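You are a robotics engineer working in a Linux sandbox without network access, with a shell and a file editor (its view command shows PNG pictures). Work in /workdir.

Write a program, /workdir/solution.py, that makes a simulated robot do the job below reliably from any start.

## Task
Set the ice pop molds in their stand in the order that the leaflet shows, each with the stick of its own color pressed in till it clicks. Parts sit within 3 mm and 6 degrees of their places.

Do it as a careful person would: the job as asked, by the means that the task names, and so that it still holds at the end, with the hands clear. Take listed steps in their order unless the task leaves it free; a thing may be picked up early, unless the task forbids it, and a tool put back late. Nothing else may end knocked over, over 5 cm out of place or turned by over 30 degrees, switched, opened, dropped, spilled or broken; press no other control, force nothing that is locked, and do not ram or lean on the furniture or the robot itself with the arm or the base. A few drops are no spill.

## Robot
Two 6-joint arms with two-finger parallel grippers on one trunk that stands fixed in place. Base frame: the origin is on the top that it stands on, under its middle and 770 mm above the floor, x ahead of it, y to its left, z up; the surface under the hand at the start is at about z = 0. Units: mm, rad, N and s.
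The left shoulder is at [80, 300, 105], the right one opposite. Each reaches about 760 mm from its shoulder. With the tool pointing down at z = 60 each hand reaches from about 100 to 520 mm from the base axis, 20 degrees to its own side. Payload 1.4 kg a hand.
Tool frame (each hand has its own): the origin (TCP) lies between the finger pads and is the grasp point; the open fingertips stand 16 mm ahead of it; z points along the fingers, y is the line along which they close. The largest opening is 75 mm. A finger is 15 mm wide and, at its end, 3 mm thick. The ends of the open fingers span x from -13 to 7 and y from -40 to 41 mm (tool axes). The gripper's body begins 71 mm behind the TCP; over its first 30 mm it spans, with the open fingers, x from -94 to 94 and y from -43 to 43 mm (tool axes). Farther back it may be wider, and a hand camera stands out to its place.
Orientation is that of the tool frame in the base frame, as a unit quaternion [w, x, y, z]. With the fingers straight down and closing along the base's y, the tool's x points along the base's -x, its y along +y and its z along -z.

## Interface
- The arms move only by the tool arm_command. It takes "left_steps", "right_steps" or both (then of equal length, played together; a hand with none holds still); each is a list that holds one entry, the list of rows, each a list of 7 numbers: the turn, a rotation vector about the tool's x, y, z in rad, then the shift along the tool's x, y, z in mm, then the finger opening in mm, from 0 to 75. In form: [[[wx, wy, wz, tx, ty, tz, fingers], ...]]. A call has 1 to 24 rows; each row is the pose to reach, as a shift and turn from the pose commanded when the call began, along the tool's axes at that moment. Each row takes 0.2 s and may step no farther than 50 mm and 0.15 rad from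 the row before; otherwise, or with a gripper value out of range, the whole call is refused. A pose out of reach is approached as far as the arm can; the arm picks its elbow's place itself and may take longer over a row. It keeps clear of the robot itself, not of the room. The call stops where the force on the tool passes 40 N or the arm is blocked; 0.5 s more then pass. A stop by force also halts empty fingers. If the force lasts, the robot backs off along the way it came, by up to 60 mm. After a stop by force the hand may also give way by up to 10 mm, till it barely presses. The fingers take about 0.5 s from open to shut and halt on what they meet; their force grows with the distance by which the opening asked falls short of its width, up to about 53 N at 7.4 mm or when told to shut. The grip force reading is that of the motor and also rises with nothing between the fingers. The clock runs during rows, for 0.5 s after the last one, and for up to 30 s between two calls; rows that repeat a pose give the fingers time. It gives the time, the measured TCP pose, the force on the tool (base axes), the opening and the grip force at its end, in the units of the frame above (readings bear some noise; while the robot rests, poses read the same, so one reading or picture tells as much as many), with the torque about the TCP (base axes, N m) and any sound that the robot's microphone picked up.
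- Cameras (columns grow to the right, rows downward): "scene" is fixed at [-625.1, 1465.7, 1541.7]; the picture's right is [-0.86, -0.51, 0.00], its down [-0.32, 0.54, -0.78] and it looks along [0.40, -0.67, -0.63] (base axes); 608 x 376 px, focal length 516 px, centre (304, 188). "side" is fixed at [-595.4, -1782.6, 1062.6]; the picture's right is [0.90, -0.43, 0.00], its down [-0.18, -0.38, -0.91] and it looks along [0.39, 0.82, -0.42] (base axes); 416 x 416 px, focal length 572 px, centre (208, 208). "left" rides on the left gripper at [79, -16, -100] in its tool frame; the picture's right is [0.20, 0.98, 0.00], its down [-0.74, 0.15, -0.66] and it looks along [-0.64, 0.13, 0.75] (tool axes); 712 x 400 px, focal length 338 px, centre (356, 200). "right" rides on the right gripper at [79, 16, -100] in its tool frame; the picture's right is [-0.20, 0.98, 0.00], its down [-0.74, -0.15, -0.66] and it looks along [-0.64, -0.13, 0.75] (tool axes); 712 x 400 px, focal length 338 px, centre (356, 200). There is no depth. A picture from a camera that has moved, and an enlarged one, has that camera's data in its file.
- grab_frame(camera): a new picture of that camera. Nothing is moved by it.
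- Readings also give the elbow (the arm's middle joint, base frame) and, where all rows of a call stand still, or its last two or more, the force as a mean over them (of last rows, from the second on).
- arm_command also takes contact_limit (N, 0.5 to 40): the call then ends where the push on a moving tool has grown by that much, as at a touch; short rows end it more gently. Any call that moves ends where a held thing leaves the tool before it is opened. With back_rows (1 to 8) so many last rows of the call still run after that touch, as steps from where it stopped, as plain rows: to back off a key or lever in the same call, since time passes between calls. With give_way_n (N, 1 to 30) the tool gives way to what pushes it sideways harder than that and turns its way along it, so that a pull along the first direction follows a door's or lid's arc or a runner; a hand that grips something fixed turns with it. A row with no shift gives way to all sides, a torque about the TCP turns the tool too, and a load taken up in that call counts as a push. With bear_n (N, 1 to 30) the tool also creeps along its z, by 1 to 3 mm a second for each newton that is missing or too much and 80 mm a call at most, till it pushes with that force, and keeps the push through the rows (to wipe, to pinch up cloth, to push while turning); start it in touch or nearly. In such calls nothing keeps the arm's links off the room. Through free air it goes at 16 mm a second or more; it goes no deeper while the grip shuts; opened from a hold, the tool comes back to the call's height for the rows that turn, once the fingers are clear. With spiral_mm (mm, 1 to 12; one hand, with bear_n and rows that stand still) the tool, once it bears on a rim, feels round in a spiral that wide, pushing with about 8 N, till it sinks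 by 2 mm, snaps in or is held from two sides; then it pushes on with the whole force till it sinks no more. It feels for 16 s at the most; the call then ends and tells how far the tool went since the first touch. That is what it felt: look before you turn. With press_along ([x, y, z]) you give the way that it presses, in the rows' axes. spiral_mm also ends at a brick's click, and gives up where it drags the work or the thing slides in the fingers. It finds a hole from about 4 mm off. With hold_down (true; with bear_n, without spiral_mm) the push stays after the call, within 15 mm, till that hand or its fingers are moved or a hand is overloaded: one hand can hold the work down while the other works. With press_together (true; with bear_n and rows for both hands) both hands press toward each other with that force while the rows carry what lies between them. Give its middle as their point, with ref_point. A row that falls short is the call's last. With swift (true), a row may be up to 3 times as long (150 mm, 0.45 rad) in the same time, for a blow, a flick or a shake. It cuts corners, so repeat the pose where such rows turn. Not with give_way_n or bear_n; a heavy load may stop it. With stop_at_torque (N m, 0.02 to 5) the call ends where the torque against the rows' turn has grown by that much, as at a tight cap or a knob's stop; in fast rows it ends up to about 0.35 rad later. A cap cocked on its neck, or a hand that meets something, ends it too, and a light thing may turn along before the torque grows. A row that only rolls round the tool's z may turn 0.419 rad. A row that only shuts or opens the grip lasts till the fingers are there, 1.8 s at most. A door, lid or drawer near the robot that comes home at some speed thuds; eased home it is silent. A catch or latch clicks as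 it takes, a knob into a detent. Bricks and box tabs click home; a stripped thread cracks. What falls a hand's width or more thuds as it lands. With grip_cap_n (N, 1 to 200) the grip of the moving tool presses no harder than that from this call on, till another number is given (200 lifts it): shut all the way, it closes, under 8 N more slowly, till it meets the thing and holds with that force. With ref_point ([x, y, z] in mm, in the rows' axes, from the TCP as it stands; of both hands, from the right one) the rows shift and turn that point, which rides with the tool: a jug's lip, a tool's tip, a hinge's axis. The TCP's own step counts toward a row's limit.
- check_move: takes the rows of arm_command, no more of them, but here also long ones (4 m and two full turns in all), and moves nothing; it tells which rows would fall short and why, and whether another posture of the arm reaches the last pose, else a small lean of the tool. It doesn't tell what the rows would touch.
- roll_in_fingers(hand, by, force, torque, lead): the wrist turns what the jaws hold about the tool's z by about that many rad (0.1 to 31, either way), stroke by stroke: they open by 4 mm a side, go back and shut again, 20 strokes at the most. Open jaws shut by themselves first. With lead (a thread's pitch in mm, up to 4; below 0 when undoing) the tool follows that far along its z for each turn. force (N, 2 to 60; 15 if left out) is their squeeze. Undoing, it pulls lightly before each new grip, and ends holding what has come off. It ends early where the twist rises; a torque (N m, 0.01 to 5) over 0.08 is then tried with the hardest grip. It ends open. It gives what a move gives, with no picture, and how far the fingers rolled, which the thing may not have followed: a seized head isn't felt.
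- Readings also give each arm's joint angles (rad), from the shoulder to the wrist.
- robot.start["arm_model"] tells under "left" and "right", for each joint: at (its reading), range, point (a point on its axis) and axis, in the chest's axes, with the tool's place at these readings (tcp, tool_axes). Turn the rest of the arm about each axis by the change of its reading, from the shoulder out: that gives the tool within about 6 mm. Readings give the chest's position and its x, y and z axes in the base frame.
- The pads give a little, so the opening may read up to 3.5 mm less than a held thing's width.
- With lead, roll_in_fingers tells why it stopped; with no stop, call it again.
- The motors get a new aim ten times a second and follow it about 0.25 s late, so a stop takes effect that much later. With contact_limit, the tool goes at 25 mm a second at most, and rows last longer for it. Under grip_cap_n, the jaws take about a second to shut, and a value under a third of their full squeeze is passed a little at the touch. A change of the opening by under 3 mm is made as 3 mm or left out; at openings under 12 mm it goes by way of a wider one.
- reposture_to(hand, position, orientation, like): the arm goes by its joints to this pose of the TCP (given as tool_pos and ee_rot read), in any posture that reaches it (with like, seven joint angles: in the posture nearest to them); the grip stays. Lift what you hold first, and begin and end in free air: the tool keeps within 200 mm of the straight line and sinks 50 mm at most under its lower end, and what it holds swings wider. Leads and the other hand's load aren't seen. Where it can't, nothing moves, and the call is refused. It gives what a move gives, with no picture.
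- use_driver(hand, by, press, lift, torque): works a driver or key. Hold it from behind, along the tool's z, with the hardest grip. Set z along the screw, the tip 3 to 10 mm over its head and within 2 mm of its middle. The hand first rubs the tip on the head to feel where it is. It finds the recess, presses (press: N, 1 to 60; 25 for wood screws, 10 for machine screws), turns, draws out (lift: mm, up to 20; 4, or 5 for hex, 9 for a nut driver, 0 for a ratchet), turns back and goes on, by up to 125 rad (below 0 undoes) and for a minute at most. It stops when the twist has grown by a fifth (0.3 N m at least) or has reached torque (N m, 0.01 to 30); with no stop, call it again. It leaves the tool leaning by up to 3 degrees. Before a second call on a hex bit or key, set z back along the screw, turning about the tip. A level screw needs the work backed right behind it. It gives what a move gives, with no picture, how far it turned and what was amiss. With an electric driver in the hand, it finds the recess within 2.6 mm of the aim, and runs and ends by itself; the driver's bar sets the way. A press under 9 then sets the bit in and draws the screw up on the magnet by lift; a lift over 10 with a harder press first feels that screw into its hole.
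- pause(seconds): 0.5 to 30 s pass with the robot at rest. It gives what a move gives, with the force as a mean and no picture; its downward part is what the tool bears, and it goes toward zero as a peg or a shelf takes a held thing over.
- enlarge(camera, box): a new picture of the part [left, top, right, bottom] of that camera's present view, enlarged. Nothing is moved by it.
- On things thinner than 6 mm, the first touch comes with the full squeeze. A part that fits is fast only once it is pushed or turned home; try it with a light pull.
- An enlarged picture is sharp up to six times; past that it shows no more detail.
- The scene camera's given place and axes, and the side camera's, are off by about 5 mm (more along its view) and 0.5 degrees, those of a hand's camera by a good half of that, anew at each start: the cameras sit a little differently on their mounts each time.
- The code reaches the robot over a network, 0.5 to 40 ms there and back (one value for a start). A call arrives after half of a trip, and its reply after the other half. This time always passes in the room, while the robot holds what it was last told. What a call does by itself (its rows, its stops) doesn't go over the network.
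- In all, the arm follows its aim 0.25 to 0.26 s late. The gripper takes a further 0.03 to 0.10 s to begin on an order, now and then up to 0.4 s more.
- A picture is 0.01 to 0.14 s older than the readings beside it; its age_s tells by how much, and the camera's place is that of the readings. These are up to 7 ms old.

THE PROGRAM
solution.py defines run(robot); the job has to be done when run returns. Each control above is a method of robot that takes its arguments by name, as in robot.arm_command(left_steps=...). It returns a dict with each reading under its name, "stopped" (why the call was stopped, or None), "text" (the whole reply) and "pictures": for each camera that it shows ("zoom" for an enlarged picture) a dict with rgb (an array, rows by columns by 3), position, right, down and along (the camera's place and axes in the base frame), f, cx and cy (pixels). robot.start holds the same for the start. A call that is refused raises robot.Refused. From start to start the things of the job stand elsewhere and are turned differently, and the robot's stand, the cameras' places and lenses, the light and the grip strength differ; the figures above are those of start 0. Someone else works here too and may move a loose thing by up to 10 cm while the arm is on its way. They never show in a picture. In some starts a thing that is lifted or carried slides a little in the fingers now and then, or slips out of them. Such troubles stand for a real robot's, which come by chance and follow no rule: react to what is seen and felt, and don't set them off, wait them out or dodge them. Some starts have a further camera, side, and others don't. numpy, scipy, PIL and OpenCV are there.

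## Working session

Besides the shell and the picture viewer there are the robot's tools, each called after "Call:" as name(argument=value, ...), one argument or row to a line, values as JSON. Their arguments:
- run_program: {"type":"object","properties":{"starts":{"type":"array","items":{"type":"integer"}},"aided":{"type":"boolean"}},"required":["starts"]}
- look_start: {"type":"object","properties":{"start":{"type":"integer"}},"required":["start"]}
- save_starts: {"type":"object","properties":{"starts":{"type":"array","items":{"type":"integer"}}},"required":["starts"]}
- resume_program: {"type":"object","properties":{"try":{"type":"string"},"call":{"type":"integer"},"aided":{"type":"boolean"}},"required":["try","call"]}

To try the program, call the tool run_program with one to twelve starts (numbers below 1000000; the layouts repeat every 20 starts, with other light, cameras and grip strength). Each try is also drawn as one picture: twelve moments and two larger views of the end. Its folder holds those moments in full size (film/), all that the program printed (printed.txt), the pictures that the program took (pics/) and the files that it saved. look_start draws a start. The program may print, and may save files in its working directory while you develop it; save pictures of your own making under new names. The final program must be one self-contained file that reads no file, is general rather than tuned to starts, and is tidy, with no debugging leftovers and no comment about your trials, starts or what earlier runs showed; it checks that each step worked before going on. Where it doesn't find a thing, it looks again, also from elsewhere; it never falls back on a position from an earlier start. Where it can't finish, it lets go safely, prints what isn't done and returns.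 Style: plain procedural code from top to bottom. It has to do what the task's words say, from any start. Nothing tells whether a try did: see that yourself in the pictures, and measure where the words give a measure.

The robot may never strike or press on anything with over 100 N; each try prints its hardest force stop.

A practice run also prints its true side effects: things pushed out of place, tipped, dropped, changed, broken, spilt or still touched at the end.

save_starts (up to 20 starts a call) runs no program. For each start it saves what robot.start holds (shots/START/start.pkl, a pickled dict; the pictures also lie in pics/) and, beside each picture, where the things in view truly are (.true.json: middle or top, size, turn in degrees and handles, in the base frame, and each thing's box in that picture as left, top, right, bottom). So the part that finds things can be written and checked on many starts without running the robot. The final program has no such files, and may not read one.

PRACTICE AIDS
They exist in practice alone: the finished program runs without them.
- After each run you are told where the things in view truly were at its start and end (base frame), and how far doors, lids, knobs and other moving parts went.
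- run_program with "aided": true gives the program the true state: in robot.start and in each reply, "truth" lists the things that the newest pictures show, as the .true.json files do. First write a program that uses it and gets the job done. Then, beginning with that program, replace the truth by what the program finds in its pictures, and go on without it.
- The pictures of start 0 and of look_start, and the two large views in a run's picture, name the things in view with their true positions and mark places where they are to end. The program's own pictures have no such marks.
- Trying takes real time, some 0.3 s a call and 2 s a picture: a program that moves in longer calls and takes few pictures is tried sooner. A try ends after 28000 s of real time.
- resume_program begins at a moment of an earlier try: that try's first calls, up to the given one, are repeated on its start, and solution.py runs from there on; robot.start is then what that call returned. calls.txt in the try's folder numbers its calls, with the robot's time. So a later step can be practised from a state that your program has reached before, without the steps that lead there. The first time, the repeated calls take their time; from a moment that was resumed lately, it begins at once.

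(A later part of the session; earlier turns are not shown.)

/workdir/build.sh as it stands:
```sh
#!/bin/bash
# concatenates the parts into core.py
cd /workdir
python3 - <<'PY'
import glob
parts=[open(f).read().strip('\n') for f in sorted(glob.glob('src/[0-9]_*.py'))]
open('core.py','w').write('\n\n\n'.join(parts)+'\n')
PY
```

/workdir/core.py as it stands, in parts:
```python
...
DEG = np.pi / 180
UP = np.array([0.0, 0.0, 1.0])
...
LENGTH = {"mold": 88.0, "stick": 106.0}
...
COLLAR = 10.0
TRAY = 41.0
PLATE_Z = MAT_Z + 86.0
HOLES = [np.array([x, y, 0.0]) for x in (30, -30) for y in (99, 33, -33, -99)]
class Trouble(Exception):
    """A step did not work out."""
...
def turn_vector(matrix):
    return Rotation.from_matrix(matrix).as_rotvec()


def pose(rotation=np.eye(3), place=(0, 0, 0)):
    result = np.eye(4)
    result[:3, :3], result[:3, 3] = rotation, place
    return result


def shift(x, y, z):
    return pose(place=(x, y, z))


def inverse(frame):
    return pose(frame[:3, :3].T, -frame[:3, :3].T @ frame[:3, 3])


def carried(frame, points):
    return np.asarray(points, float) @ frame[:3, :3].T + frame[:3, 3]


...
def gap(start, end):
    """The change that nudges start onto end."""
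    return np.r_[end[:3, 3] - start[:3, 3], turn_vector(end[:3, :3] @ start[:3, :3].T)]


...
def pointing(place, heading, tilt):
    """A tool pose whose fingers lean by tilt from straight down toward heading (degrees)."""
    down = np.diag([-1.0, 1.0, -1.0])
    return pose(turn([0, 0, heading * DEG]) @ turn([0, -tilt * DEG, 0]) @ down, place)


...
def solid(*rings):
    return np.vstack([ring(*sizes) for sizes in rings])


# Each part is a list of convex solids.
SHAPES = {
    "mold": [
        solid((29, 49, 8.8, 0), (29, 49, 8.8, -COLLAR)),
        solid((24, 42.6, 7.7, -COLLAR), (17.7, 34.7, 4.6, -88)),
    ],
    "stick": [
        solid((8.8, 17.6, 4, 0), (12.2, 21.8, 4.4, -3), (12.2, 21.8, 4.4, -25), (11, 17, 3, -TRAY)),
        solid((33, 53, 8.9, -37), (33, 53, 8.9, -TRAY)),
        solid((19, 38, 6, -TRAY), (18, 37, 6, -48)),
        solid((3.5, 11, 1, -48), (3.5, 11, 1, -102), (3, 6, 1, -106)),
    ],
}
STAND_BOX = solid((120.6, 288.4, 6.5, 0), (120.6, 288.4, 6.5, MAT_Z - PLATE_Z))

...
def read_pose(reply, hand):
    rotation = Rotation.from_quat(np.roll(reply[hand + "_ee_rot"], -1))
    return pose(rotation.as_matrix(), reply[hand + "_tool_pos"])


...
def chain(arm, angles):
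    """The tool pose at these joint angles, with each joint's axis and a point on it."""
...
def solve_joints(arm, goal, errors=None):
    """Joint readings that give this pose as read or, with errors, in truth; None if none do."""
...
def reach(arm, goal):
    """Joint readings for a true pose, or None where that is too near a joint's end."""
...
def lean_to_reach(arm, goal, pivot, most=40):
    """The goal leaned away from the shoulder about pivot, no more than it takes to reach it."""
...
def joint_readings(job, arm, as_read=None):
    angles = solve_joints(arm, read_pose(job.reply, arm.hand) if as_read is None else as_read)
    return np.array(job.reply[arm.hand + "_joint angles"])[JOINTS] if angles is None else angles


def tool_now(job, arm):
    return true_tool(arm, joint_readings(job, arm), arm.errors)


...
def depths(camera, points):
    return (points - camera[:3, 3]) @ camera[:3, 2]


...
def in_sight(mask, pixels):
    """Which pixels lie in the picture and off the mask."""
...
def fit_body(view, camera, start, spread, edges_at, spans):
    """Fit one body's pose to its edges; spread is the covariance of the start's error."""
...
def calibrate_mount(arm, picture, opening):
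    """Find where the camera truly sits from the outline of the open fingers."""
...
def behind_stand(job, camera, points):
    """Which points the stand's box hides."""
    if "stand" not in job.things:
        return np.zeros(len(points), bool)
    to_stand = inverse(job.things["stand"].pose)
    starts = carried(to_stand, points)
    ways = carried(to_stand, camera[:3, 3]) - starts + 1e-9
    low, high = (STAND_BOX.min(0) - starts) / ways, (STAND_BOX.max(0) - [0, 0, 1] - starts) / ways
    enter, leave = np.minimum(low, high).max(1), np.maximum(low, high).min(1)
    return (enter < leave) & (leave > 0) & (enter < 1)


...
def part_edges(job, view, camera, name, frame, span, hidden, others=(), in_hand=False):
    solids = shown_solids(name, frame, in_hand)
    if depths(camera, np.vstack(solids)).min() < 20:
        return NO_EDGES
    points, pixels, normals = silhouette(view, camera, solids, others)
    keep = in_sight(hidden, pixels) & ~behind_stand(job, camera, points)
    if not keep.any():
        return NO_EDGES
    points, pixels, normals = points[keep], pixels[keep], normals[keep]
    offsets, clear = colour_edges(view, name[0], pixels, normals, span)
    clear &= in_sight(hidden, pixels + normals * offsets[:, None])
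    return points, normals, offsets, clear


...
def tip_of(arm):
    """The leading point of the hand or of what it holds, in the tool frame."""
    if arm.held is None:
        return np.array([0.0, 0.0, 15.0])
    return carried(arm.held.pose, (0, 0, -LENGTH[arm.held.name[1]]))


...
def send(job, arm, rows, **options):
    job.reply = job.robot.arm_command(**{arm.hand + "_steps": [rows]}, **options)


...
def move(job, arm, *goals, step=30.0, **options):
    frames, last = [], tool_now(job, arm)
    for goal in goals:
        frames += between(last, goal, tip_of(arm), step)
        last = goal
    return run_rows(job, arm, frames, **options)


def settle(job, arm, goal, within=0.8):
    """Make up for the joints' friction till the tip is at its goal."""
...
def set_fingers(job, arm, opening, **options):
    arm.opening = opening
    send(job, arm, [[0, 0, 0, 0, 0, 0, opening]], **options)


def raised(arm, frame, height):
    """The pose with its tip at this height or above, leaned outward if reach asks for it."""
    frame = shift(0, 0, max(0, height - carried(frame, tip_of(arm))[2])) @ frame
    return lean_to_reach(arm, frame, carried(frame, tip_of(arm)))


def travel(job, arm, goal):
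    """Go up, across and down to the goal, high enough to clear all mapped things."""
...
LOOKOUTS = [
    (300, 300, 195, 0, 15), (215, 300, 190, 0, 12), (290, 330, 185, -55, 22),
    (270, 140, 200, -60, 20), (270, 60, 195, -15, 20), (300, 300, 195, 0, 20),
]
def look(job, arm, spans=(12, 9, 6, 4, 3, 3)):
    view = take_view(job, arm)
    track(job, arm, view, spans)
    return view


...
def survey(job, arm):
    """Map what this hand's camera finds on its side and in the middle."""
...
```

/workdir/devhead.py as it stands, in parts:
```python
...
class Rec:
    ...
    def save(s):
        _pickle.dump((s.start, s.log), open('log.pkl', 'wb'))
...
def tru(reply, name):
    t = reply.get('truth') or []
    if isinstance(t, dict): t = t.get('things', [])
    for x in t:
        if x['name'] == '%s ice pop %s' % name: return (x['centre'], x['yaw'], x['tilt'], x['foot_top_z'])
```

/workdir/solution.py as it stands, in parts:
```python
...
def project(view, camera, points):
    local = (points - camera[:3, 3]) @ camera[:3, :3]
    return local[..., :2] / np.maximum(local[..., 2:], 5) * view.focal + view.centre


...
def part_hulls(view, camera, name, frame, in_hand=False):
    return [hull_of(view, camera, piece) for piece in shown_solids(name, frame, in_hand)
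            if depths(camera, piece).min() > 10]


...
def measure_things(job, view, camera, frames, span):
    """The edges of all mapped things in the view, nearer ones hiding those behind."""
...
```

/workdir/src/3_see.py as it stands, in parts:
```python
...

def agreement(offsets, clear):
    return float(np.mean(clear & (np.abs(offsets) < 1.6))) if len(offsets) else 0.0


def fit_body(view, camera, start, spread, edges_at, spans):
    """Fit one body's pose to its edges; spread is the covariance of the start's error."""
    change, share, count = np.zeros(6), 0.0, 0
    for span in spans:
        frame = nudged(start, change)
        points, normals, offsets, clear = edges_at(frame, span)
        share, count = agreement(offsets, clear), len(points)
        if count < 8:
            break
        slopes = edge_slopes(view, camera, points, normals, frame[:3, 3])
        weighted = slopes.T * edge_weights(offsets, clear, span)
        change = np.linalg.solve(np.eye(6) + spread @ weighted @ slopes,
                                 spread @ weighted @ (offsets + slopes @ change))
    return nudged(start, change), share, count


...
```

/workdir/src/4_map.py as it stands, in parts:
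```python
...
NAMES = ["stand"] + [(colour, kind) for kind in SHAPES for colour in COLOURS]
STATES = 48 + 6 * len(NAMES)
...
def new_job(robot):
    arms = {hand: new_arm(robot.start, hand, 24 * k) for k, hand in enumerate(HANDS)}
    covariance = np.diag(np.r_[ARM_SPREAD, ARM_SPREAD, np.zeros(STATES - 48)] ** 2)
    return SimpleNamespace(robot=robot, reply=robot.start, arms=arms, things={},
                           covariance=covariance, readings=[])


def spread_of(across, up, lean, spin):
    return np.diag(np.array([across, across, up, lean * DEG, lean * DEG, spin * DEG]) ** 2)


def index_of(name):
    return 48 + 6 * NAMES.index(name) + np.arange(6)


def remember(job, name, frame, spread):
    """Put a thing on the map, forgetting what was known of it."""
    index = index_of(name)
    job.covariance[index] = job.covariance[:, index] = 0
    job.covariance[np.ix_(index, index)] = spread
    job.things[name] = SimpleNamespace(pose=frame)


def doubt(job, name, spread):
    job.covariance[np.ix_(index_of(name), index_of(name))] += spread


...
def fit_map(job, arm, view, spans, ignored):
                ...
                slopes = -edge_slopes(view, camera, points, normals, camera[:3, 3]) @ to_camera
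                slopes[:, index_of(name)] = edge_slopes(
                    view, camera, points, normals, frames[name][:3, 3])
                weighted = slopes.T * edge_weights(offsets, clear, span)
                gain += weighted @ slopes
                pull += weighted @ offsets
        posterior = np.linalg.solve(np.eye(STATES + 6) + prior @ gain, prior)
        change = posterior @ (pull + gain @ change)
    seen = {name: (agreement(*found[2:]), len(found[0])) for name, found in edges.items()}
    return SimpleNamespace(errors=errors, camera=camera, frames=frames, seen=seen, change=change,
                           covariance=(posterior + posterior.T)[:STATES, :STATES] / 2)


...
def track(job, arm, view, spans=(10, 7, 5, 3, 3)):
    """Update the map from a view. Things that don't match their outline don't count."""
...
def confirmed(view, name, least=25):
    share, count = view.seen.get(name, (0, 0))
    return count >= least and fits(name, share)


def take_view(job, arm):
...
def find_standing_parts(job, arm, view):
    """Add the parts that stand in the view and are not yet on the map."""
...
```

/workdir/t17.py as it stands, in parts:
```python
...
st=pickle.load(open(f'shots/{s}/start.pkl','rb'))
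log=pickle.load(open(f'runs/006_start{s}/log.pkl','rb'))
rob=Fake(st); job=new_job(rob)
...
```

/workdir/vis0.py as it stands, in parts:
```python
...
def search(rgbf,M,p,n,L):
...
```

View /workdir/v/a.png

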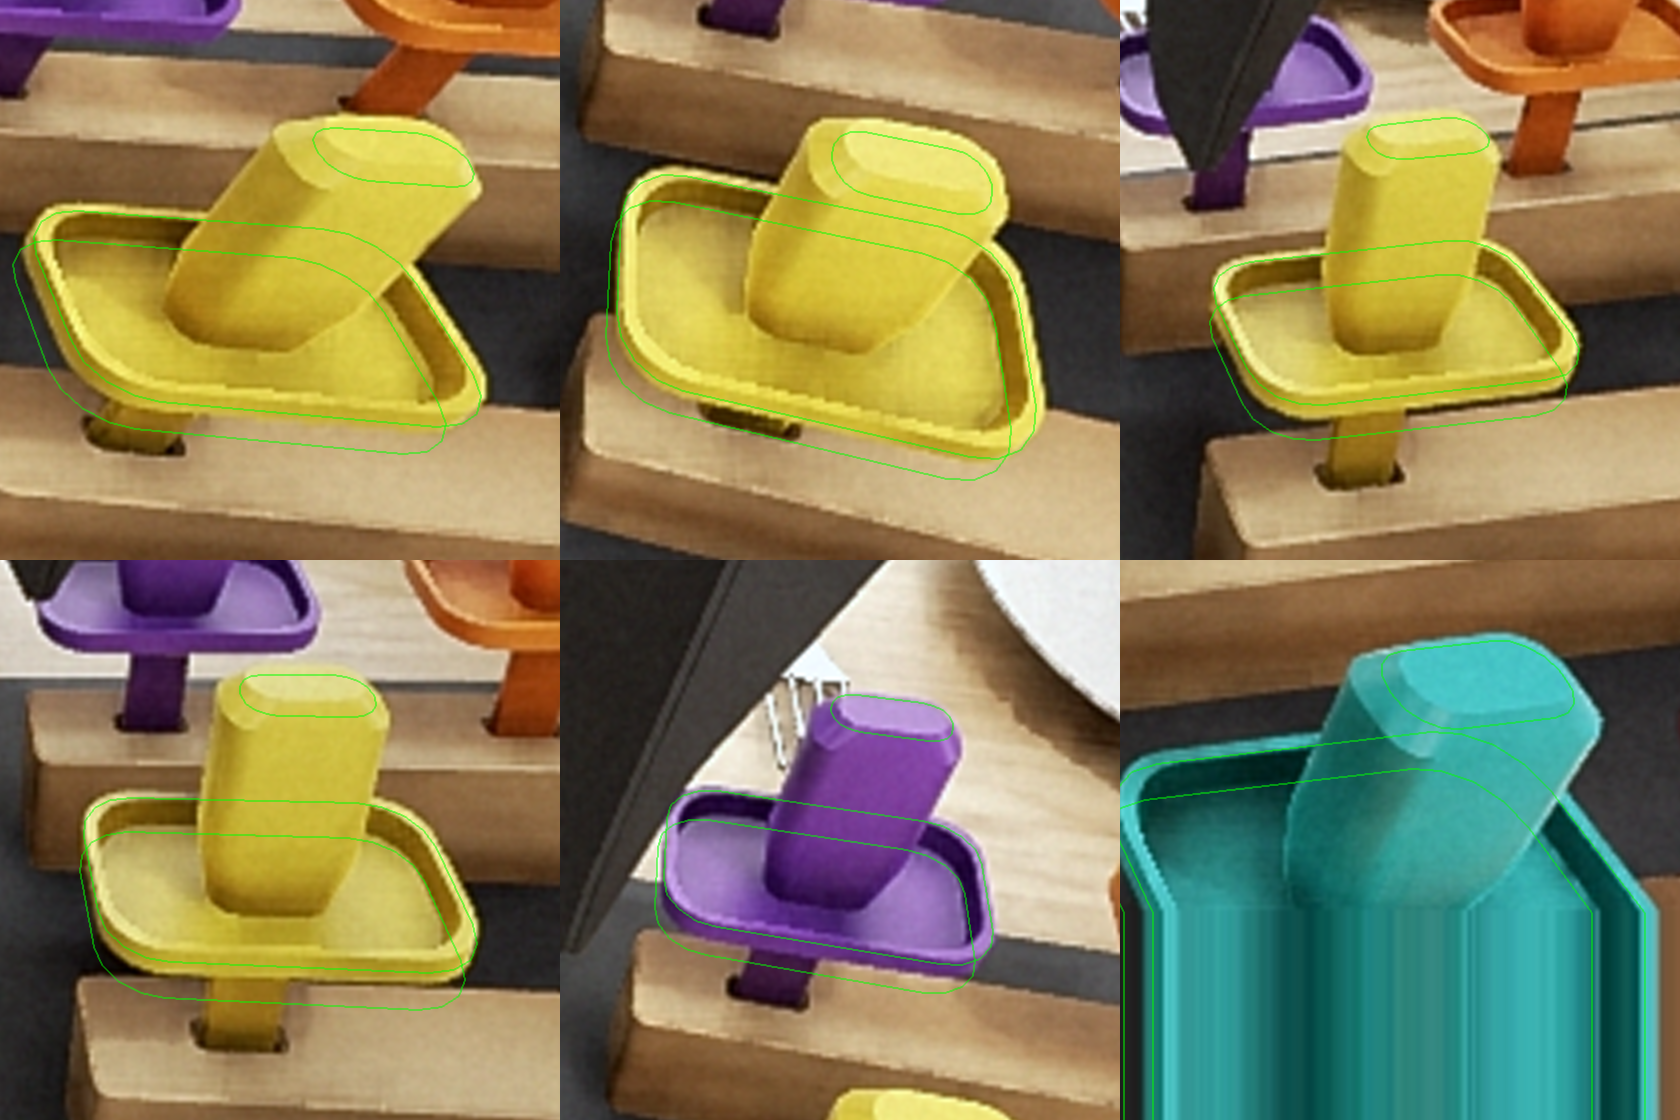

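```bash
cd /workdir; python3 - <<'EOF'
p='src/1_base.py'; s=open(p).read()
a=s.index('SHAPES = {'); b=s.index('STAND_BOX =')
s=s[:a]+'''SHAPES = {
    "mold": [
        solid((28, 48, 8.3, 0), (29, 49, 8.8, -1.5), (29, 49, 8.8, -COLLAR)),
        solid((24, 42.6, 7.7, -COLLAR), (17.7, 34.7, 4.6, -88)),
    ],
    "stick": [
        solid((8.8, 17.6, 4, 0), (12.2, 22, 4.4, -3), (12.2, 22, 4.4, -25), (11, 17, 3, -41)),
        solid((32, 52, 8.4, -36.7), (33, 53, 8.9, -38), (33, 53, 8.9, -41), (22, 42, 6, -TRAY)),
        solid((4, 11.7, 1, -TRAY), (4, 11.7, 1, -102), (3, 7, 1, -106)),
    ],
}
'''+s[b:]
s=s.replace("TRAY = 41.0","TRAY = 45.0")
open(p,'w').write(s)
p='src/3_see.py'; s=open(p).read()
s=s.replace("(STAND_BOX.max(0) - [0, 0, 1] - starts)","(STAND_BOX.max(0) + 2 * UP - starts)")
s=s.replace('''    """Which points the stand's box hides."""''','''    """Which points the stand hides, or blurs with their mirror image in its plate."""''')
s=s.replace('''    keep = in_sight(hidden, pixels) & ~behind_stand(job, camera, points)
''','''    keep = in_sight(hidden, pixels) & ~behind_stand(job, camera, points)
    if name[1] == "stick":
        keep &= depths(frame, points) < -2.5  # The handle's top glares.
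''')
open(p,'w').write(s)
p='src/4_map.py'; s=open(p).read()
s=s.replace('''def doubt(job''','''def remember_on(job, name, frame, base, spread):
    """Put a thing on the map that rests on another and shares its errors."""
    remember(job, name, frame, spread)
    link = np.eye(STATES)
    link[np.ix_(index_of(name), index_of(base))] = np.eye(6)
    lever = frame[:3, 3] - job.things[base].pose[:3, 3]
    link[np.ix_(index_of(name)[:3], index_of(base)[3:])] = np.cross(np.eye(3), lever).T
    job.covariance = link @ job.covariance @ link.T


def doubt(job''')
s=s.replace("readings=[])","readings=[], done=[])")
open(p,'w').write(s)
EOF
cat > src/7_handle.py <<'EOF'
# ---------------------------------------------------------------- taking and placing parts

# Where on the part's axis it is held, and where that point lies between the pads.
GRIPS = {"mold": (-5.0, (-1.5, 0, 7)), "stick": (-14.0, (-2, 0, 4))}
WIDTH = {"mold": 49.0, "stick": 22.0}
SQUEEZE = {"mold": 18, "stick": 200}
STIFFNESS = np.array([80.0, 80, 80, 10, 10, 10])  # N m per rad
AHEAD = np.array([1.0, 0, 0])


def grip_pose(kind, tilt):
    """The tool's pose in the frame of the part that it holds."""
    height, pad = GRIPS[kind]
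    rotation = pointing((0, 0, 0), 0, tilt)[:3, :3]
    return pose(rotation, height * UP - rotation @ pad)


def facing(frame, way):
    """The same part's frame, half turned if that brings its x nearer to this way."""
    return frame if frame[:3, 0] @ way >= 0 else frame @ np.diag([-1.0, -1.0, 1.0, 1.0])


def seat_of(job, name):
    """Where a part belongs."""
    seat = job.things["stand"].pose @ shift(*HOLES[job.order.index(name[0])]) @ shift(0, 0, COLLAR)
    if name[1] == "stick":
        seat = facing(job.things[name[0], "mold"].pose, seat[:3, 0]) @ shift(0, 0, TRAY)
    return facing(seat, AHEAD)


def choose_tilt(job, arm, name):
    """The least tilt that leaves the joints room at the part's seat."""
    room = 0.25 if name[1] == "stick" else 0.1
    for tilt in np.arange(20, 46, 2.5):
        angles = reach(arm, shift(0, 0, 8) @ seat_of(job, name) @ grip_pose(name[1], tilt))
        if angles is not None and angles[2] > 0.7 and angles[3] < arm.limits[3, 1] - room:
            return tilt
    raise Trouble("its seat is out of reach")


def fit_held(job, arm, view, spread):
    held = arm.held
    alone = SimpleNamespace(things={})

    def edges_at(frame, span):
        return part_edges(alone, view, view.mount, held.name, frame, span, view.fingers, (), True)

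    return fit_body(view, view.mount, held.pose, spread, edges_at, (16, 12, 9, 6, 4, 3, 3))


def look_at_load(job, arm):
    """See how the part sits in the fingers, and update the map from the same picture."""
    view = take_view(job, arm)
    spread = np.diag(np.array([3, 0.7, 3, DEG, 5 * DEG, DEG]) ** 2)
    frame, share, count = fit_held(job, arm, view, spread)
    DBG(job, arm, 'held', view=view, share=share, count=count, change=gap(arm.held.pose, frame) * [1, 1, 1, 57, 57, 57])
    if share < 0.5:
        raise Trouble("it can't be made out in the fingers")
    arm.held.pose = frame
    track(job, arm, view)


def pick(job, arm, name, tilt):
    kind = name[1]

    def goal():
        return facing(job.things[name].pose, AHEAD) @ grip_pose(kind, tilt)

    arm.opening = WIDTH[kind] + 20
    travel(job, arm, shift(-10, 0, 45) @ goal())
    view = look(job, arm)
    DBG(job, arm, 'above', view=view, seen=view.seen.get(name))
    if not confirmed(view, name):
        raise Trouble("it is not where it was")
    move(job, arm, shift(0, 0, 25) @ goal(), goal(), step=15)
    view = look(job, arm)
    DBG(job, arm, 'around', view=view, seen=view.seen.get(name))
    if not confirmed(view, name):
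        raise Trouble("it is not where it was")
    settle(job, arm, goal(), 1.2)
    set_fingers(job, arm, 0, grip_cap_n=SQUEEZE[kind])
    if abs(job.reply[arm.hand + "_gripper_width"] - WIDTH[kind]) > 4:
        raise Trouble("the fingers missed it")
    frame = facing(job.things.pop(name).pose, AHEAD)
    arm.held = SimpleNamespace(name=name, width=WIDTH[kind], pose=inverse(tool_now(job, arm)) @ frame)
    if not move(job, arm, shift(0, 0, 42) @ tool_now(job, arm), step=14):
        raise Trouble("the lift was stopped")


def over_seat(job, arm, height):
    """The tool pose that holds the part this far above its seat, leaned about the mouth."""
    name = arm.held.name
    seat = seat_of(job, name)
    mouth = carried(seat, (0, 0, -COLLAR if name[1] == "mold" else -TRAY))
    goal = lean_to_reach(arm, seat @ shift(0, 0, height) @ inverse(arm.held.pose), mouth, 24)
    if goal is None:
        raise Trouble("its seat is out of reach")
    return goal


def lower_into_seat(job, arm, last):
    """Carry the part over its seat and lower it till it is last above it."""
    depth = LENGTH[arm.held.name[1]] - (COLLAR if arm.held.name[1] == "mold" else TRAY)
    travel(job, arm, over_seat(job, arm, depth + 24))
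    look_at_load(job, arm)
    move(job, arm, over_seat(job, arm, depth + 6), step=10)
    settle(job, arm, over_seat(job, arm, depth + 6), 1.2)
    for heights in ([depth - 12], np.linspace(depth - 24, last, 5)):
        goals = [over_seat(job, arm, height) for height in heights]
        went = move(job, arm, *goals, step=12)
        miss = carried(tool_now(job, arm), tip_of(arm)) - carried(goals[-1], tip_of(arm))
        DBG(job, arm, 'lower', miss=miss)
        if not went or miss[2] > 7:
            raise Trouble("it does not go in")


def let_go(job, arm, extra):
    """Open by extra and draw the hand straight up."""
    set_fingers(job, arm, arm.held.width + extra)
    arm.held = None
    move(job, arm, raised(arm, shift(0, 0, 42) @ tool_now(job, arm), 0), step=14)


def set_mold(job, arm):
    name = arm.held.name
    lower_into_seat(job, arm, 8)
    let_go(job, arm, 9)
    remember_on(job, name, seat_of(job, name), "stand", spread_of(0.4, 0.1, 0.2, 0.7))
    view = look(job, arm)
    DBG(job, arm, 'seated', view=view, seen=view.seen.get(name))
    if not confirmed(view, name, 15):
        raise Trouble("it does not sit in its hole")


def press(job, arm, goal, force):
    """Push straight down at the goal: aim each soft joint beyond it by what it will give."""
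    angles = solve_joints(arm, goal, arm.errors)
    tool, axes, points = chain(arm, angles)
    spot = carried(tool @ arm.held.pose, (0, 0, -TRAY))
    give = np.cross(axes, spot - points) @ -UP * force / 1000 / STIFFNESS
    start = inverse(read_pose(job.reply, arm.hand))
    def rows(start, shares):
        steps = [start @ chain(arm, angles + share * give)[0] for share in shares]
        return np.array([[*turn_vector(step[:3, :3]), *step[:3, 3], arm.opening] for step in steps]).tolist()
    send(job, arm, rows(start, (0, 0.15, 0.3, 0.45, 0.6, 0.8, 1, 1)))
    heard = job.reply.get("heard", "")
    DBG(job, arm, 'press %d' % force, miss=gap(goal, tool_now(job, arm)) * [1, 1, 1, 57, 57, 57], F=job.reply[arm.hand + '_force'], M=job.reply[arm.hand + '_moment'], heard=heard, dq=(joint_readings(job, arm) - angles) / DEG, give=give / DEG)
    if not job.reply["stopped"]:
        send(job, arm, rows(inverse(chain(arm, angles + give)[0]), (0.75, 0.5, 0.25, 0)))
    return "snap" in str(heard) + str(job.reply.get("heard", ""))


def click_stick(job, arm):
    name = arm.held.name
    lower_into_seat(job, arm, 5)
    settle(job, arm, over_seat(job, arm, 4), 1.0)
    clicked = any(press(job, arm, over_seat(job, arm, 0), force) for force in (8, 14, 20, 27, 34))
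    let_go(job, arm, 20)
    remember_on(job, name, seat_of(job, name), (name[0], "mold"), spread_of(1, 0.5, 1, 2))
    view = look(job, arm)
    DBG(job, arm, 'clicked', view=view, seen=view.seen.get(name), clicked=clicked, off=gap(seat_of(job, name), job.things[name].pose) * [1, 1, 1, 57, 57, 57])
    if not clicked:
        raise Trouble("it did not click")


def park(job, arm):
    travel(job, arm, raised(arm, pointing((290, arm.side * 320, 195), 0, 20), 0))


def work(job):
    robot = job.robot
    for hand, arm in job.arms.items():
        calibrate_mount(arm, robot.start["pictures"][hand], robot.start[hand + "_gripper_width"])
        move(job, arm, pointing((380, 300 * arm.side, 195), 0, 25))
    for arm in job.arms.values():
        survey(job, arm)
    job.order = list(max(set(job.readings), key=job.readings.count))
    DBG(job, arm, 'survey', missing=[n for n in NAMES if n not in job.things], readings=len(job.readings), kinds=len(set(job.readings)))
    for kind, hand in (("mold", "left"), ("stick", "right")):
        arm = job.arms[hand]
        for row in (job.order[:4], job.order[4:]):
            for colour in row[::-arm.side]:
                name = colour, kind
                if name not in job.things: continue
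                tilt = choose_tilt(job, arm, name)
                DBG(job, arm, '== %s %s' % name, tilt=tilt)
                pick(job, arm, name, tilt)
                (set_mold if kind == "mold" else click_stick)(job, arm)
        park(job, arm)
EOF
cat > devtail.py <<'EOF'
_OUT = []
def DBG(job, arm, tag, view=None, **kw):
    def f(v):
        if isinstance(v, (float, np.floating)): return '%.2f' % v
        if isinstance(v, tuple) and len(v) == 2 and isinstance(v[0], float): return '%.2f/%d' % v
        return str(v)
    line = '%d t%.0f %s %s' % (len(job.robot.log), job.reply['time'], tag, ' '.join('%s=%s' % (k, f(v)) for k, v in kw.items()))
    _OUT.append(line)
    if _HOOK: _HOOK(job, arm, tag, view, line)
_HOOK = None
def run(robot):
    robot = Rec(robot)
    try:
        work(new_job(robot))
    except Exception:
        _OUT.append(_tb.format_exc()[-700:]); print(_OUT[-1][-200:])
    robot.save(); open('dbg.txt', 'w').write('\n'.join(_OUT) + '\n')
EOF
cat > mk.sh <<'EOF'
#!/bin/bash
cd /workdir; ./build.sh; cat core.py devhead.py devtail.py > solution.py; python3 -c "import solution"
EOF
chmod +x mk.sh; ./mk.sh
```

```text
(no output)
```

Call:
run_program(
  starts=[1],
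  aided=true,
)

```text
start 1: the program ran to its end; ended at 80 s after 66 calls; force stops 0; side effects: none; picture: runs/009_start1/film.png
truly, at the start (base frame, mm): red ice pop mold middle [315.0, 230.0, 53.0], turned -90.0 degrees; orange ice pop mold middle [237.0, 380.0, 53.0], turned -90.0 degrees; yellow ice pop mold middle [393.0, 305.0, 53.0], turned -90.0 degrees; green ice pop mold middle [237.0, 230.0, 53.0], turned -90.0 degrees; teal ice pop mold middle [315.0, 380.0, 53.0], turned -90.0 degrees; blue ice pop mold middle [393.0, 230.0, 53.0], turned -90.0 degrees; purple ice pop mold middle [237.0, 305.0, 53.0], turned -90.0 degrees; pink ice pop mold middle [393.0, 380.0, 53.0], turned -90.0 degrees; red ice pop stick middle [237.0, -360.0, 66.0], turned -90.0 degrees; orange ice pop stick middle [393.0, -285.0, 66.0], turned -90.0 degrees; yellow ice pop stick middle [316.0, -210.0, 66.0], turned -90.0 degrees; green ice pop stick middle [392.0, -360.0, 66.0], turned -90.0 degrees; teal ice pop stick middle [236.0, -210.0, 66.0], turned -90.0 degrees; blue ice pop stick middle [316.0, -360.0, 66.0], turned -90.0 degrees; purple ice pop stick middle [392.0, -210.0, 66.0], turned -90.0 degrees; pink ice pop stick middle [237.0, -285.0, 66.0], turned -90.0 degrees
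truly, at the end (base frame, mm): red ice pop mold middle [315.0, 230.0, 53.0], turned -90.0 degrees; orange ice pop mold middle [239.0, 380.0, 53.0], turned -91.0 degrees; yellow ice pop mold middle [356.0, -23.0, 61.0], turned -90.0 degrees; green ice pop mold middle [354.0, -90.0, 61.0], turned -90.0 degrees; teal ice pop mold middle [315.0, 380.0, 53.0], turned -90.0 degrees; blue ice pop mold middle [393.0, 230.0, 53.0], turned -90.0 degrees; purple ice pop mold middle [237.0, 305.0, 53.0], turned -90.0 degrees; pink ice pop mold middle [393.0, 380.0, 53.0], turned -90.0 degrees; red ice pop stick middle [237.0, -360.0, 66.0], turned -90.0 degrees; orange ice pop stick middle [393.0, -285.0, 66.0], turned -90.0 degrees; yellow ice pop stick middle [316.0, -210.0, 66.0], turned -90.0 degrees; green ice pop stick middle [392.0, -360.0, 66.0], turned -90.0 degrees; teal ice pop stick middle [236.0, -210.0, 66.0], turned -90.0 degrees; blue ice pop stick middle [316.0, -360.0, 66.0], turned -90.0 degrees; purple ice pop stick middle [392.0, -210.0, 66.0], turned -90.0 degrees; pink ice pop stick middle [237.0, -285.0, 66.0], turned -90.0 degrees
   ~~~~~~^^^^^^^^^^^^^^^^^^^^^^^^^^^^^^^^^^^^^^^^^^^
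  File "solution.py", line 916, in travel
    raise Trouble("the hand was stopped on its way")
<run_path>.Trouble: the hand was stopped on its way
```

```bash
cd /workdir; cat > rep.py <<'EOF'
# replay a recorded run offline:  rep.py RUN [pattern ...] -> draws the views whose debug line matches
import sys,glob,pickle,cv2,re,importlib.util,os,numpy as np
run=sys.argv[1]; run=glob.glob(f'/workdir/runs/*{run}*')[-1]
pat=sys.argv[2] if len(sys.argv)>2 else None
src=os.environ.get('SRC',run+'/solution.py')
spec=importlib.util.spec_from_file_location('sol',src); S=importlib.util.module_from_spec(spec); spec.loader.exec_module(S)
start,log=pickle.load(open(run+'/log.pkl','rb'))
files={c:sorted((f for f in glob.glob(f'{run}/pics/*_{c}.png') if '/000_' not in f),key=lambda f:int(os.path.basename(f).split('_')[0])) for c in ('left','right','scene','side','zoom')}
class End(BaseException): pass
class Replay:
    class Refused(Exception): pass
    def __init__(s): s.start=start; s.i=0; s.n={c:0 for c in files}
    def __getattr__(s,name):
        def call(**kw):
            if s.i>=len(log): raise End()
            n,k,r=log[s.i]; s.i+=1
            if n!=name: print('DIVERGED at',s.i,n,name); raise End()
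            if isinstance(r,tuple): raise s.Refused(r[1])
            r=dict(r)
            if r.get('pictures'):
                r['pictures']={c:dict(p) for c,p in r['pictures'].items()}
                for c,p in r['pictures'].items():
                    p['rgb']=cv2.imread(files[c][s.n[c]])[...,::-1].copy(); s.n[c]+=1
            return r
        return call
ims=[]
def draw(job,arm,view,line):
    im=np.ascontiguousarray(view.image.astype(np.uint8)[...,::-1])
    def dots(pix,ok,col):
        for p,o in zip(pix,ok): cv2.circle(im,tuple(np.round(np.clip(p,-1e4,1e4)*8).astype(int).tolist()),6,col if o else (0,0,255),-1,cv2.LINE_AA,3)
    for n,(pts,nor,off,clear) in S.measure_things(job,view,view.camera,{n:t.pose for n,t in job.things.items()},3).items():
        dots(S.project(view,view.camera,pts),clear&(np.abs(off)<1.6),(0,255,0) if n=='stand' else (255,255,255))
    if arm.held is not None and hasattr(view,'fingers'):
        for h in S.part_hulls(view,view.mount,arm.held.name,arm.held.pose,True): cv2.polylines(im,[np.round(h).astype(np.int32)],True,(255,255,0),1)
    im=np.ascontiguousarray(im[::-1,::-1]); cv2.rectangle(im,(0,0),(712,18),(0,0,0),-1); cv2.putText(im,line[:90],(2,13),0,0.45,(255,255,255),1)
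    return im
def hook(job,arm,tag,view,line):
    if os.environ.get('V'): print(line)
    if pat and view is not None and re.search(pat,line): ims.append(draw(job,arm,view,line))
    if os.environ.get('STOP') and len(job.robot.log)>=int(os.environ['STOP']):
        G['job']=job;G['arm']=arm;G['view']=view; raise End()
G={}
S._HOOK=hook; S.Rec.save=lambda s:None
os.chdir('/tmp')
try: S.run(Replay())
except End: pass
if ims:
    ims=ims[-int(os.environ.get('N',6)):]; cols=2 if len(ims)<=6 else 3
    while len(ims)%cols: ims.append(np.zeros_like(ims[0]))
    cv2.imwrite('/workdir/v/a.png',np.vstack([np.hstack(ims[k:k+cols]) for k in range(0,len(ims),cols)]))
if os.environ.get('POST'): exec(open(os.environ['POST']).read())
EOF
cat > calls.py <<'EOF'
import sys,glob,pickle,numpy as np
run=glob.glob(f'/workdir/runs/*{sys.argv[1]}*')[-1]
start,log=pickle.load(open(run+'/log.pkl','rb'))
a=int(sys.argv[2]); b=int(sys.argv[3]) if len(sys.argv)>3 else len(log)
for i,(n,k,r) in list(enumerate(log,1))[a-1 if a>0 else a:b]:
    if isinstance(r,tuple): print(i,n,r); continue
    if n=='arm_command':
        h='left' if 'left_steps' in k else 'right'; rows=k[h+'_steps'][0]
        print(i,'t',r['time'],h[0],len(rows),np.round(rows[-1],1).tolist(),'->',r[h+'_tool_pos'],'F',r[h+'_force'],'w',r[h+'_gripper_width'],r.get('heard',''),(r['stopped'] or '')[:150],'OUT' if 'out of reach' in r['text'] else '')
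    else: print(i,n,k)
EOF
cat runs/009_start1/dbg.txt | head -30; python3 calls.py 009_start1 -8; python3 rep.py 009_start1 .
```

```text
26 t29 survey missing=[] readings=5 kinds=1
26 t29 == green mold tilt=22.50
28 t31 above seen=0.85/89
30 t32 around seen=0.91/137
37 t42 held share=0.97 count=106 change=[-0.5  0.5  0.  -0.2 -0.4 -0.3]
39 t44 lower miss=[-1.  -1.6 -0.1]
40 t47 lower miss=[ 0.4 -0.2  0.6]
43 t49 seated seen=0.64/45
43 t49 == yellow mold tilt=20.00
45 t53 above seen=0.87/91
47 t54 around seen=0.89/133
52 t62 held share=0.97 count=104 change=[ 0.4 -0.9 -1.3 -0.1 -0.8 -0.6]
54 t64 lower miss=[-0.8 -0.5 -0.8]
55 t66 lower miss=[0.7 1.  1.9]
58 t68 seated seen=0.62/45
58 t68 == orange mold tilt=20.00
60 t72 above seen=0.85/91
62 t73 around seen=0.86/132
eback (most recent call last):
  File "solution.py", line 1242, in run
    work(new_job(robot))
    ~~~~^^^^^^^^^^^^^^^^
  File "solution.py", line 1197, in work
    (set_mold if kind == "mold" else click_stick)(job, arm)
    ~~~~~~~~~~~~~~~~~~~~~~~~~~~~~~~~~~~~~~~~~~~~~^^^^^^^^^^
  File "solution.py", line 1135, in set_mold
    lower_into_seat(job, arm, 8)
    ~~~~~~~~~~~~~~~^^^^^^^^^^^^^
  File "solution.py", line 1113, in lower_into_seat
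    travel(job, arm, over_seat(job, arm, depth + 24))
59 t 71.8 l 15 [-0.1, -0.0, 0.0, 133.3, 412.2, -56.1, 69.0] -> [225.1, 385.9, 146.1] F [-1.1, -2.4, -2.9] w 68.7   
60 grab_frame {'camera': 'left'}
61 t 73.3 l 4 [0.0, 0.0, -0.0, 8.6, -1.0, 44.8, 69.0] -> [233.5, 386.5, 102.2] F [-0.2, 0.2, 0.9] w 68.7   
62 grab_frame {'camera': 'left'}
63 t 74.2 l 1 [-0.0, -0.0, -0.0, -0.7, -0.6, 1.1, 69.0] -> [235.5, 386.1, 101.7] F [-0.6, 0.0, -0.1] w 68.7   
64 t 76.3 l 1 [0, 0, 0, 0, 0, 0, 0] -> [236.6, 385.8, 101.5] F [-0.2, 1.3, 1.4] w 48.6   
65 t 77.6 l 4 [-0.0, -0.0, -0.0, -16.9, 1.2, -38.5, 0.0] -> [237.2, 385.7, 141.7] F [-0.6, -0.2, -1.4] w 48.6   
66 t 79.7 l 15 [0.1, 0.0, -0.0, -150.6, -344.6, -21.5, 0.0] -> [242.3, 375.0, 202.8] F [-0.9, 1.3, -1.8] w 27.0  stopped in row 4 (left hand): the held thing left the tool; the commanded pose is now the measured one 
^^^^^^^^^^^^^^^^^^^^^^^^^^^^^^^^^^
  File "/workdir/runs/009_start1/solution.py", line 916, in travel
    raise Trouble("the hand was stopped on its way")
sol.Trouble: the hand was stopped on its way
```

View /workdir/v/a.png

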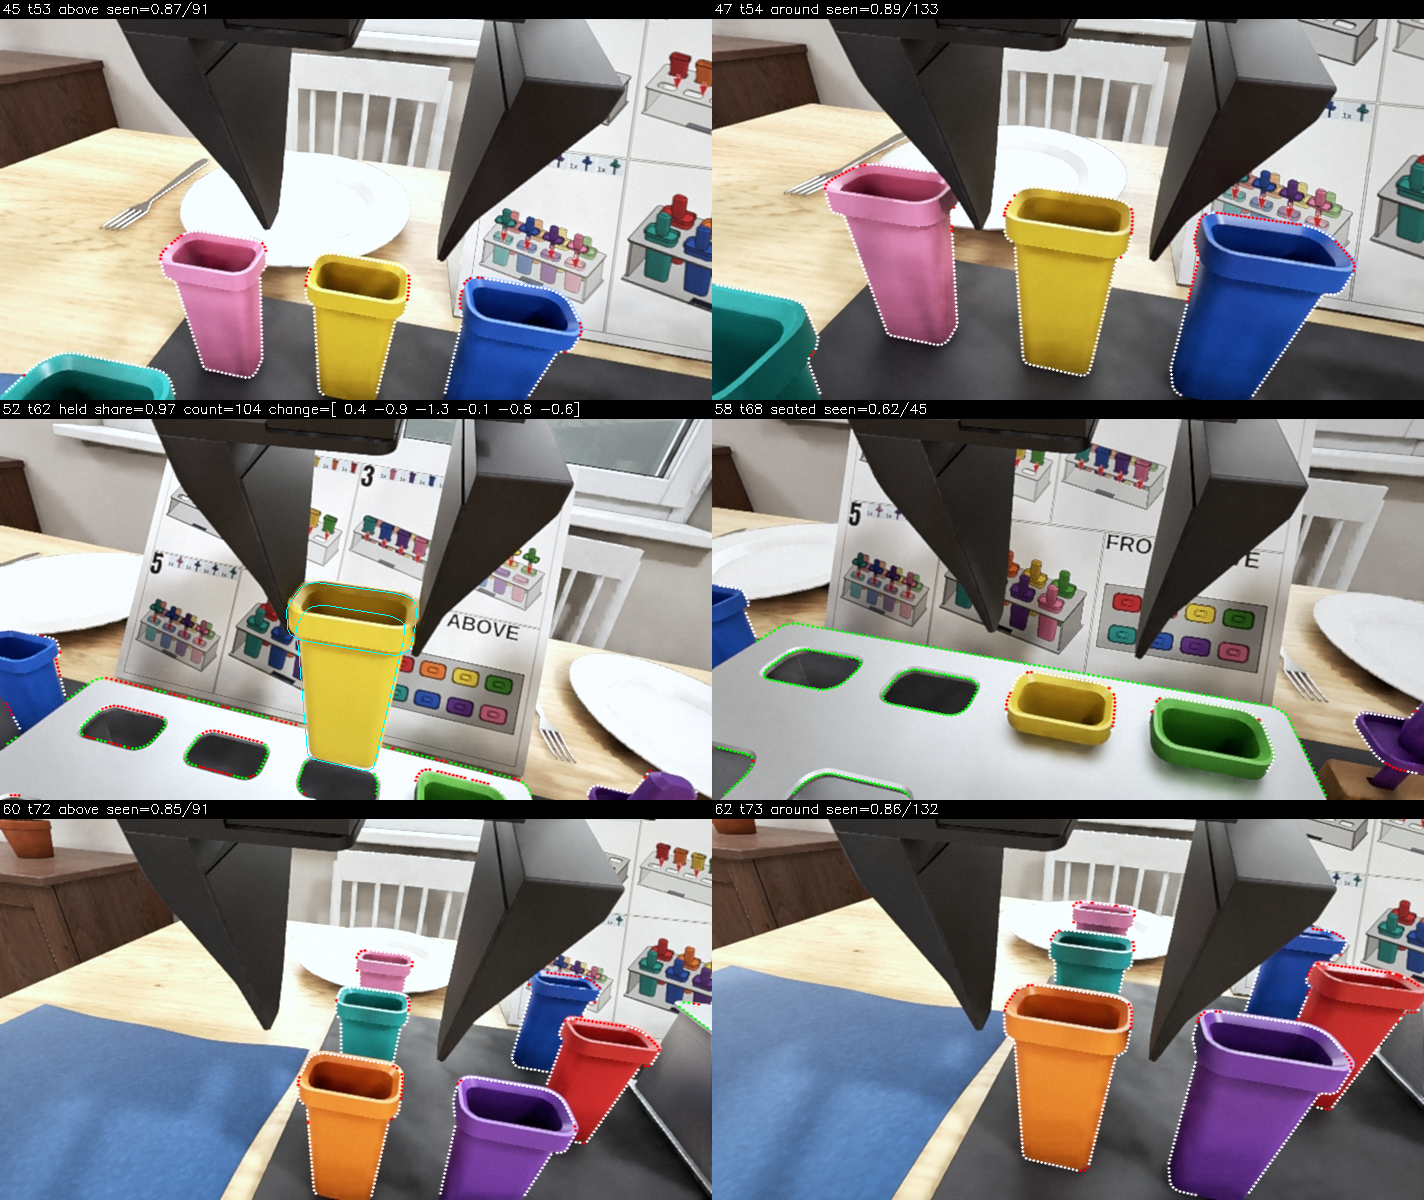

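```bash
cd /workdir; python3 - <<'EOF'
p='src/1_base.py'; s=open(p).read()
s=s.replace("solid((28, 48, 8.3, 0), (29, 49, 8.8, -1.5)","solid((27.6, 47, 8, 0), (29, 49, 8.8, -1.5)")
open(p,'w').write(s)
p='src/3_see.py'; s=open(p).read()
s=s.replace('''def agreement(offsets, clear):
    return float(np.mean(clear & (np.abs(offsets) < 1.6))) if len(offsets) else 0.0
''','''def agreement(view, camera, points, offsets, clear):
    """The share of outline points that have their edge within a millimetre, and their count."""
    slack = np.maximum(1.6, view.focal / depths(camera, points))
    return float(np.sum(clear & (np.abs(offsets) < slack))) / max(len(points), 1), len(points)
''')
s=s.replace("share, count = agreement(offsets, clear), len(points)","share, count = agreement(view, camera, points, offsets, clear)")
open(p,'w').write(s)
p='src/4_map.py'; s=open(p).read()
s=s.replace("""    seen = {name: (agreement(*found[2:]), len(found[0])) for name, found in edges.items()}
""","""    seen = {name: agreement(view, camera, points, offsets, clear)
            for name, (points, _, offsets, clear) in edges.items()}
""")
open(p,'w').write(s)
p='src/7_handle.py'; s=open(p).read()
a=s.index("                if name not in job.things: continue")
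s=s[:a]+'''                for attempt in range(3):
                    if name not in job.things or (kind == 'stick' and (colour, 'mold') not in job.done):
                        DBG(job, arm, '!! skip %s %s' % name); break
                    try:
                        tilt = choose_tilt(job, arm, name)
                        DBG(job, arm, '== %s %s' % name, tilt=tilt)
                        pick(job, arm, name, tilt)
                        (set_mold if kind == "mold" else click_stick)(job, arm)
                        job.done.append(name)
                        break
                    except Trouble as trouble:
                        DBG(job, arm, '!! %s %s %s' % (*name, trouble), stop=str(job.reply['stopped'])[:70], at=tool_now(job, arm)[:3, 3])
                        if 'sit in' in str(trouble) or 'click' in str(trouble):
                            job.done.append(name); break
                        arm.held = None
                        set_fingers(job, arm, 75)
                        move(job, arm, raised(arm, tool_now(job, arm), 180))
                        job.things.pop(name, None)
                        for x, y, z, heading, tilt in LOOKOUTS:
                            travel(job, arm, raised(arm, pointing((x, arm.side * y, z), arm.side * heading, tilt), 0))
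                            view = look(job, arm)
                            find_standing_parts(job, arm, view)
                            DBG(job, arm, 'search', view=view, truth=tru(job.robot.log[-1][2], name), found=name in job.things and job.things[name].pose[:3, 3])
                            if name in job.things: break
        park(job, arm)
'''
open(p,'w').write(s)
EOF
./mk.sh
```

```text
(no output)
```

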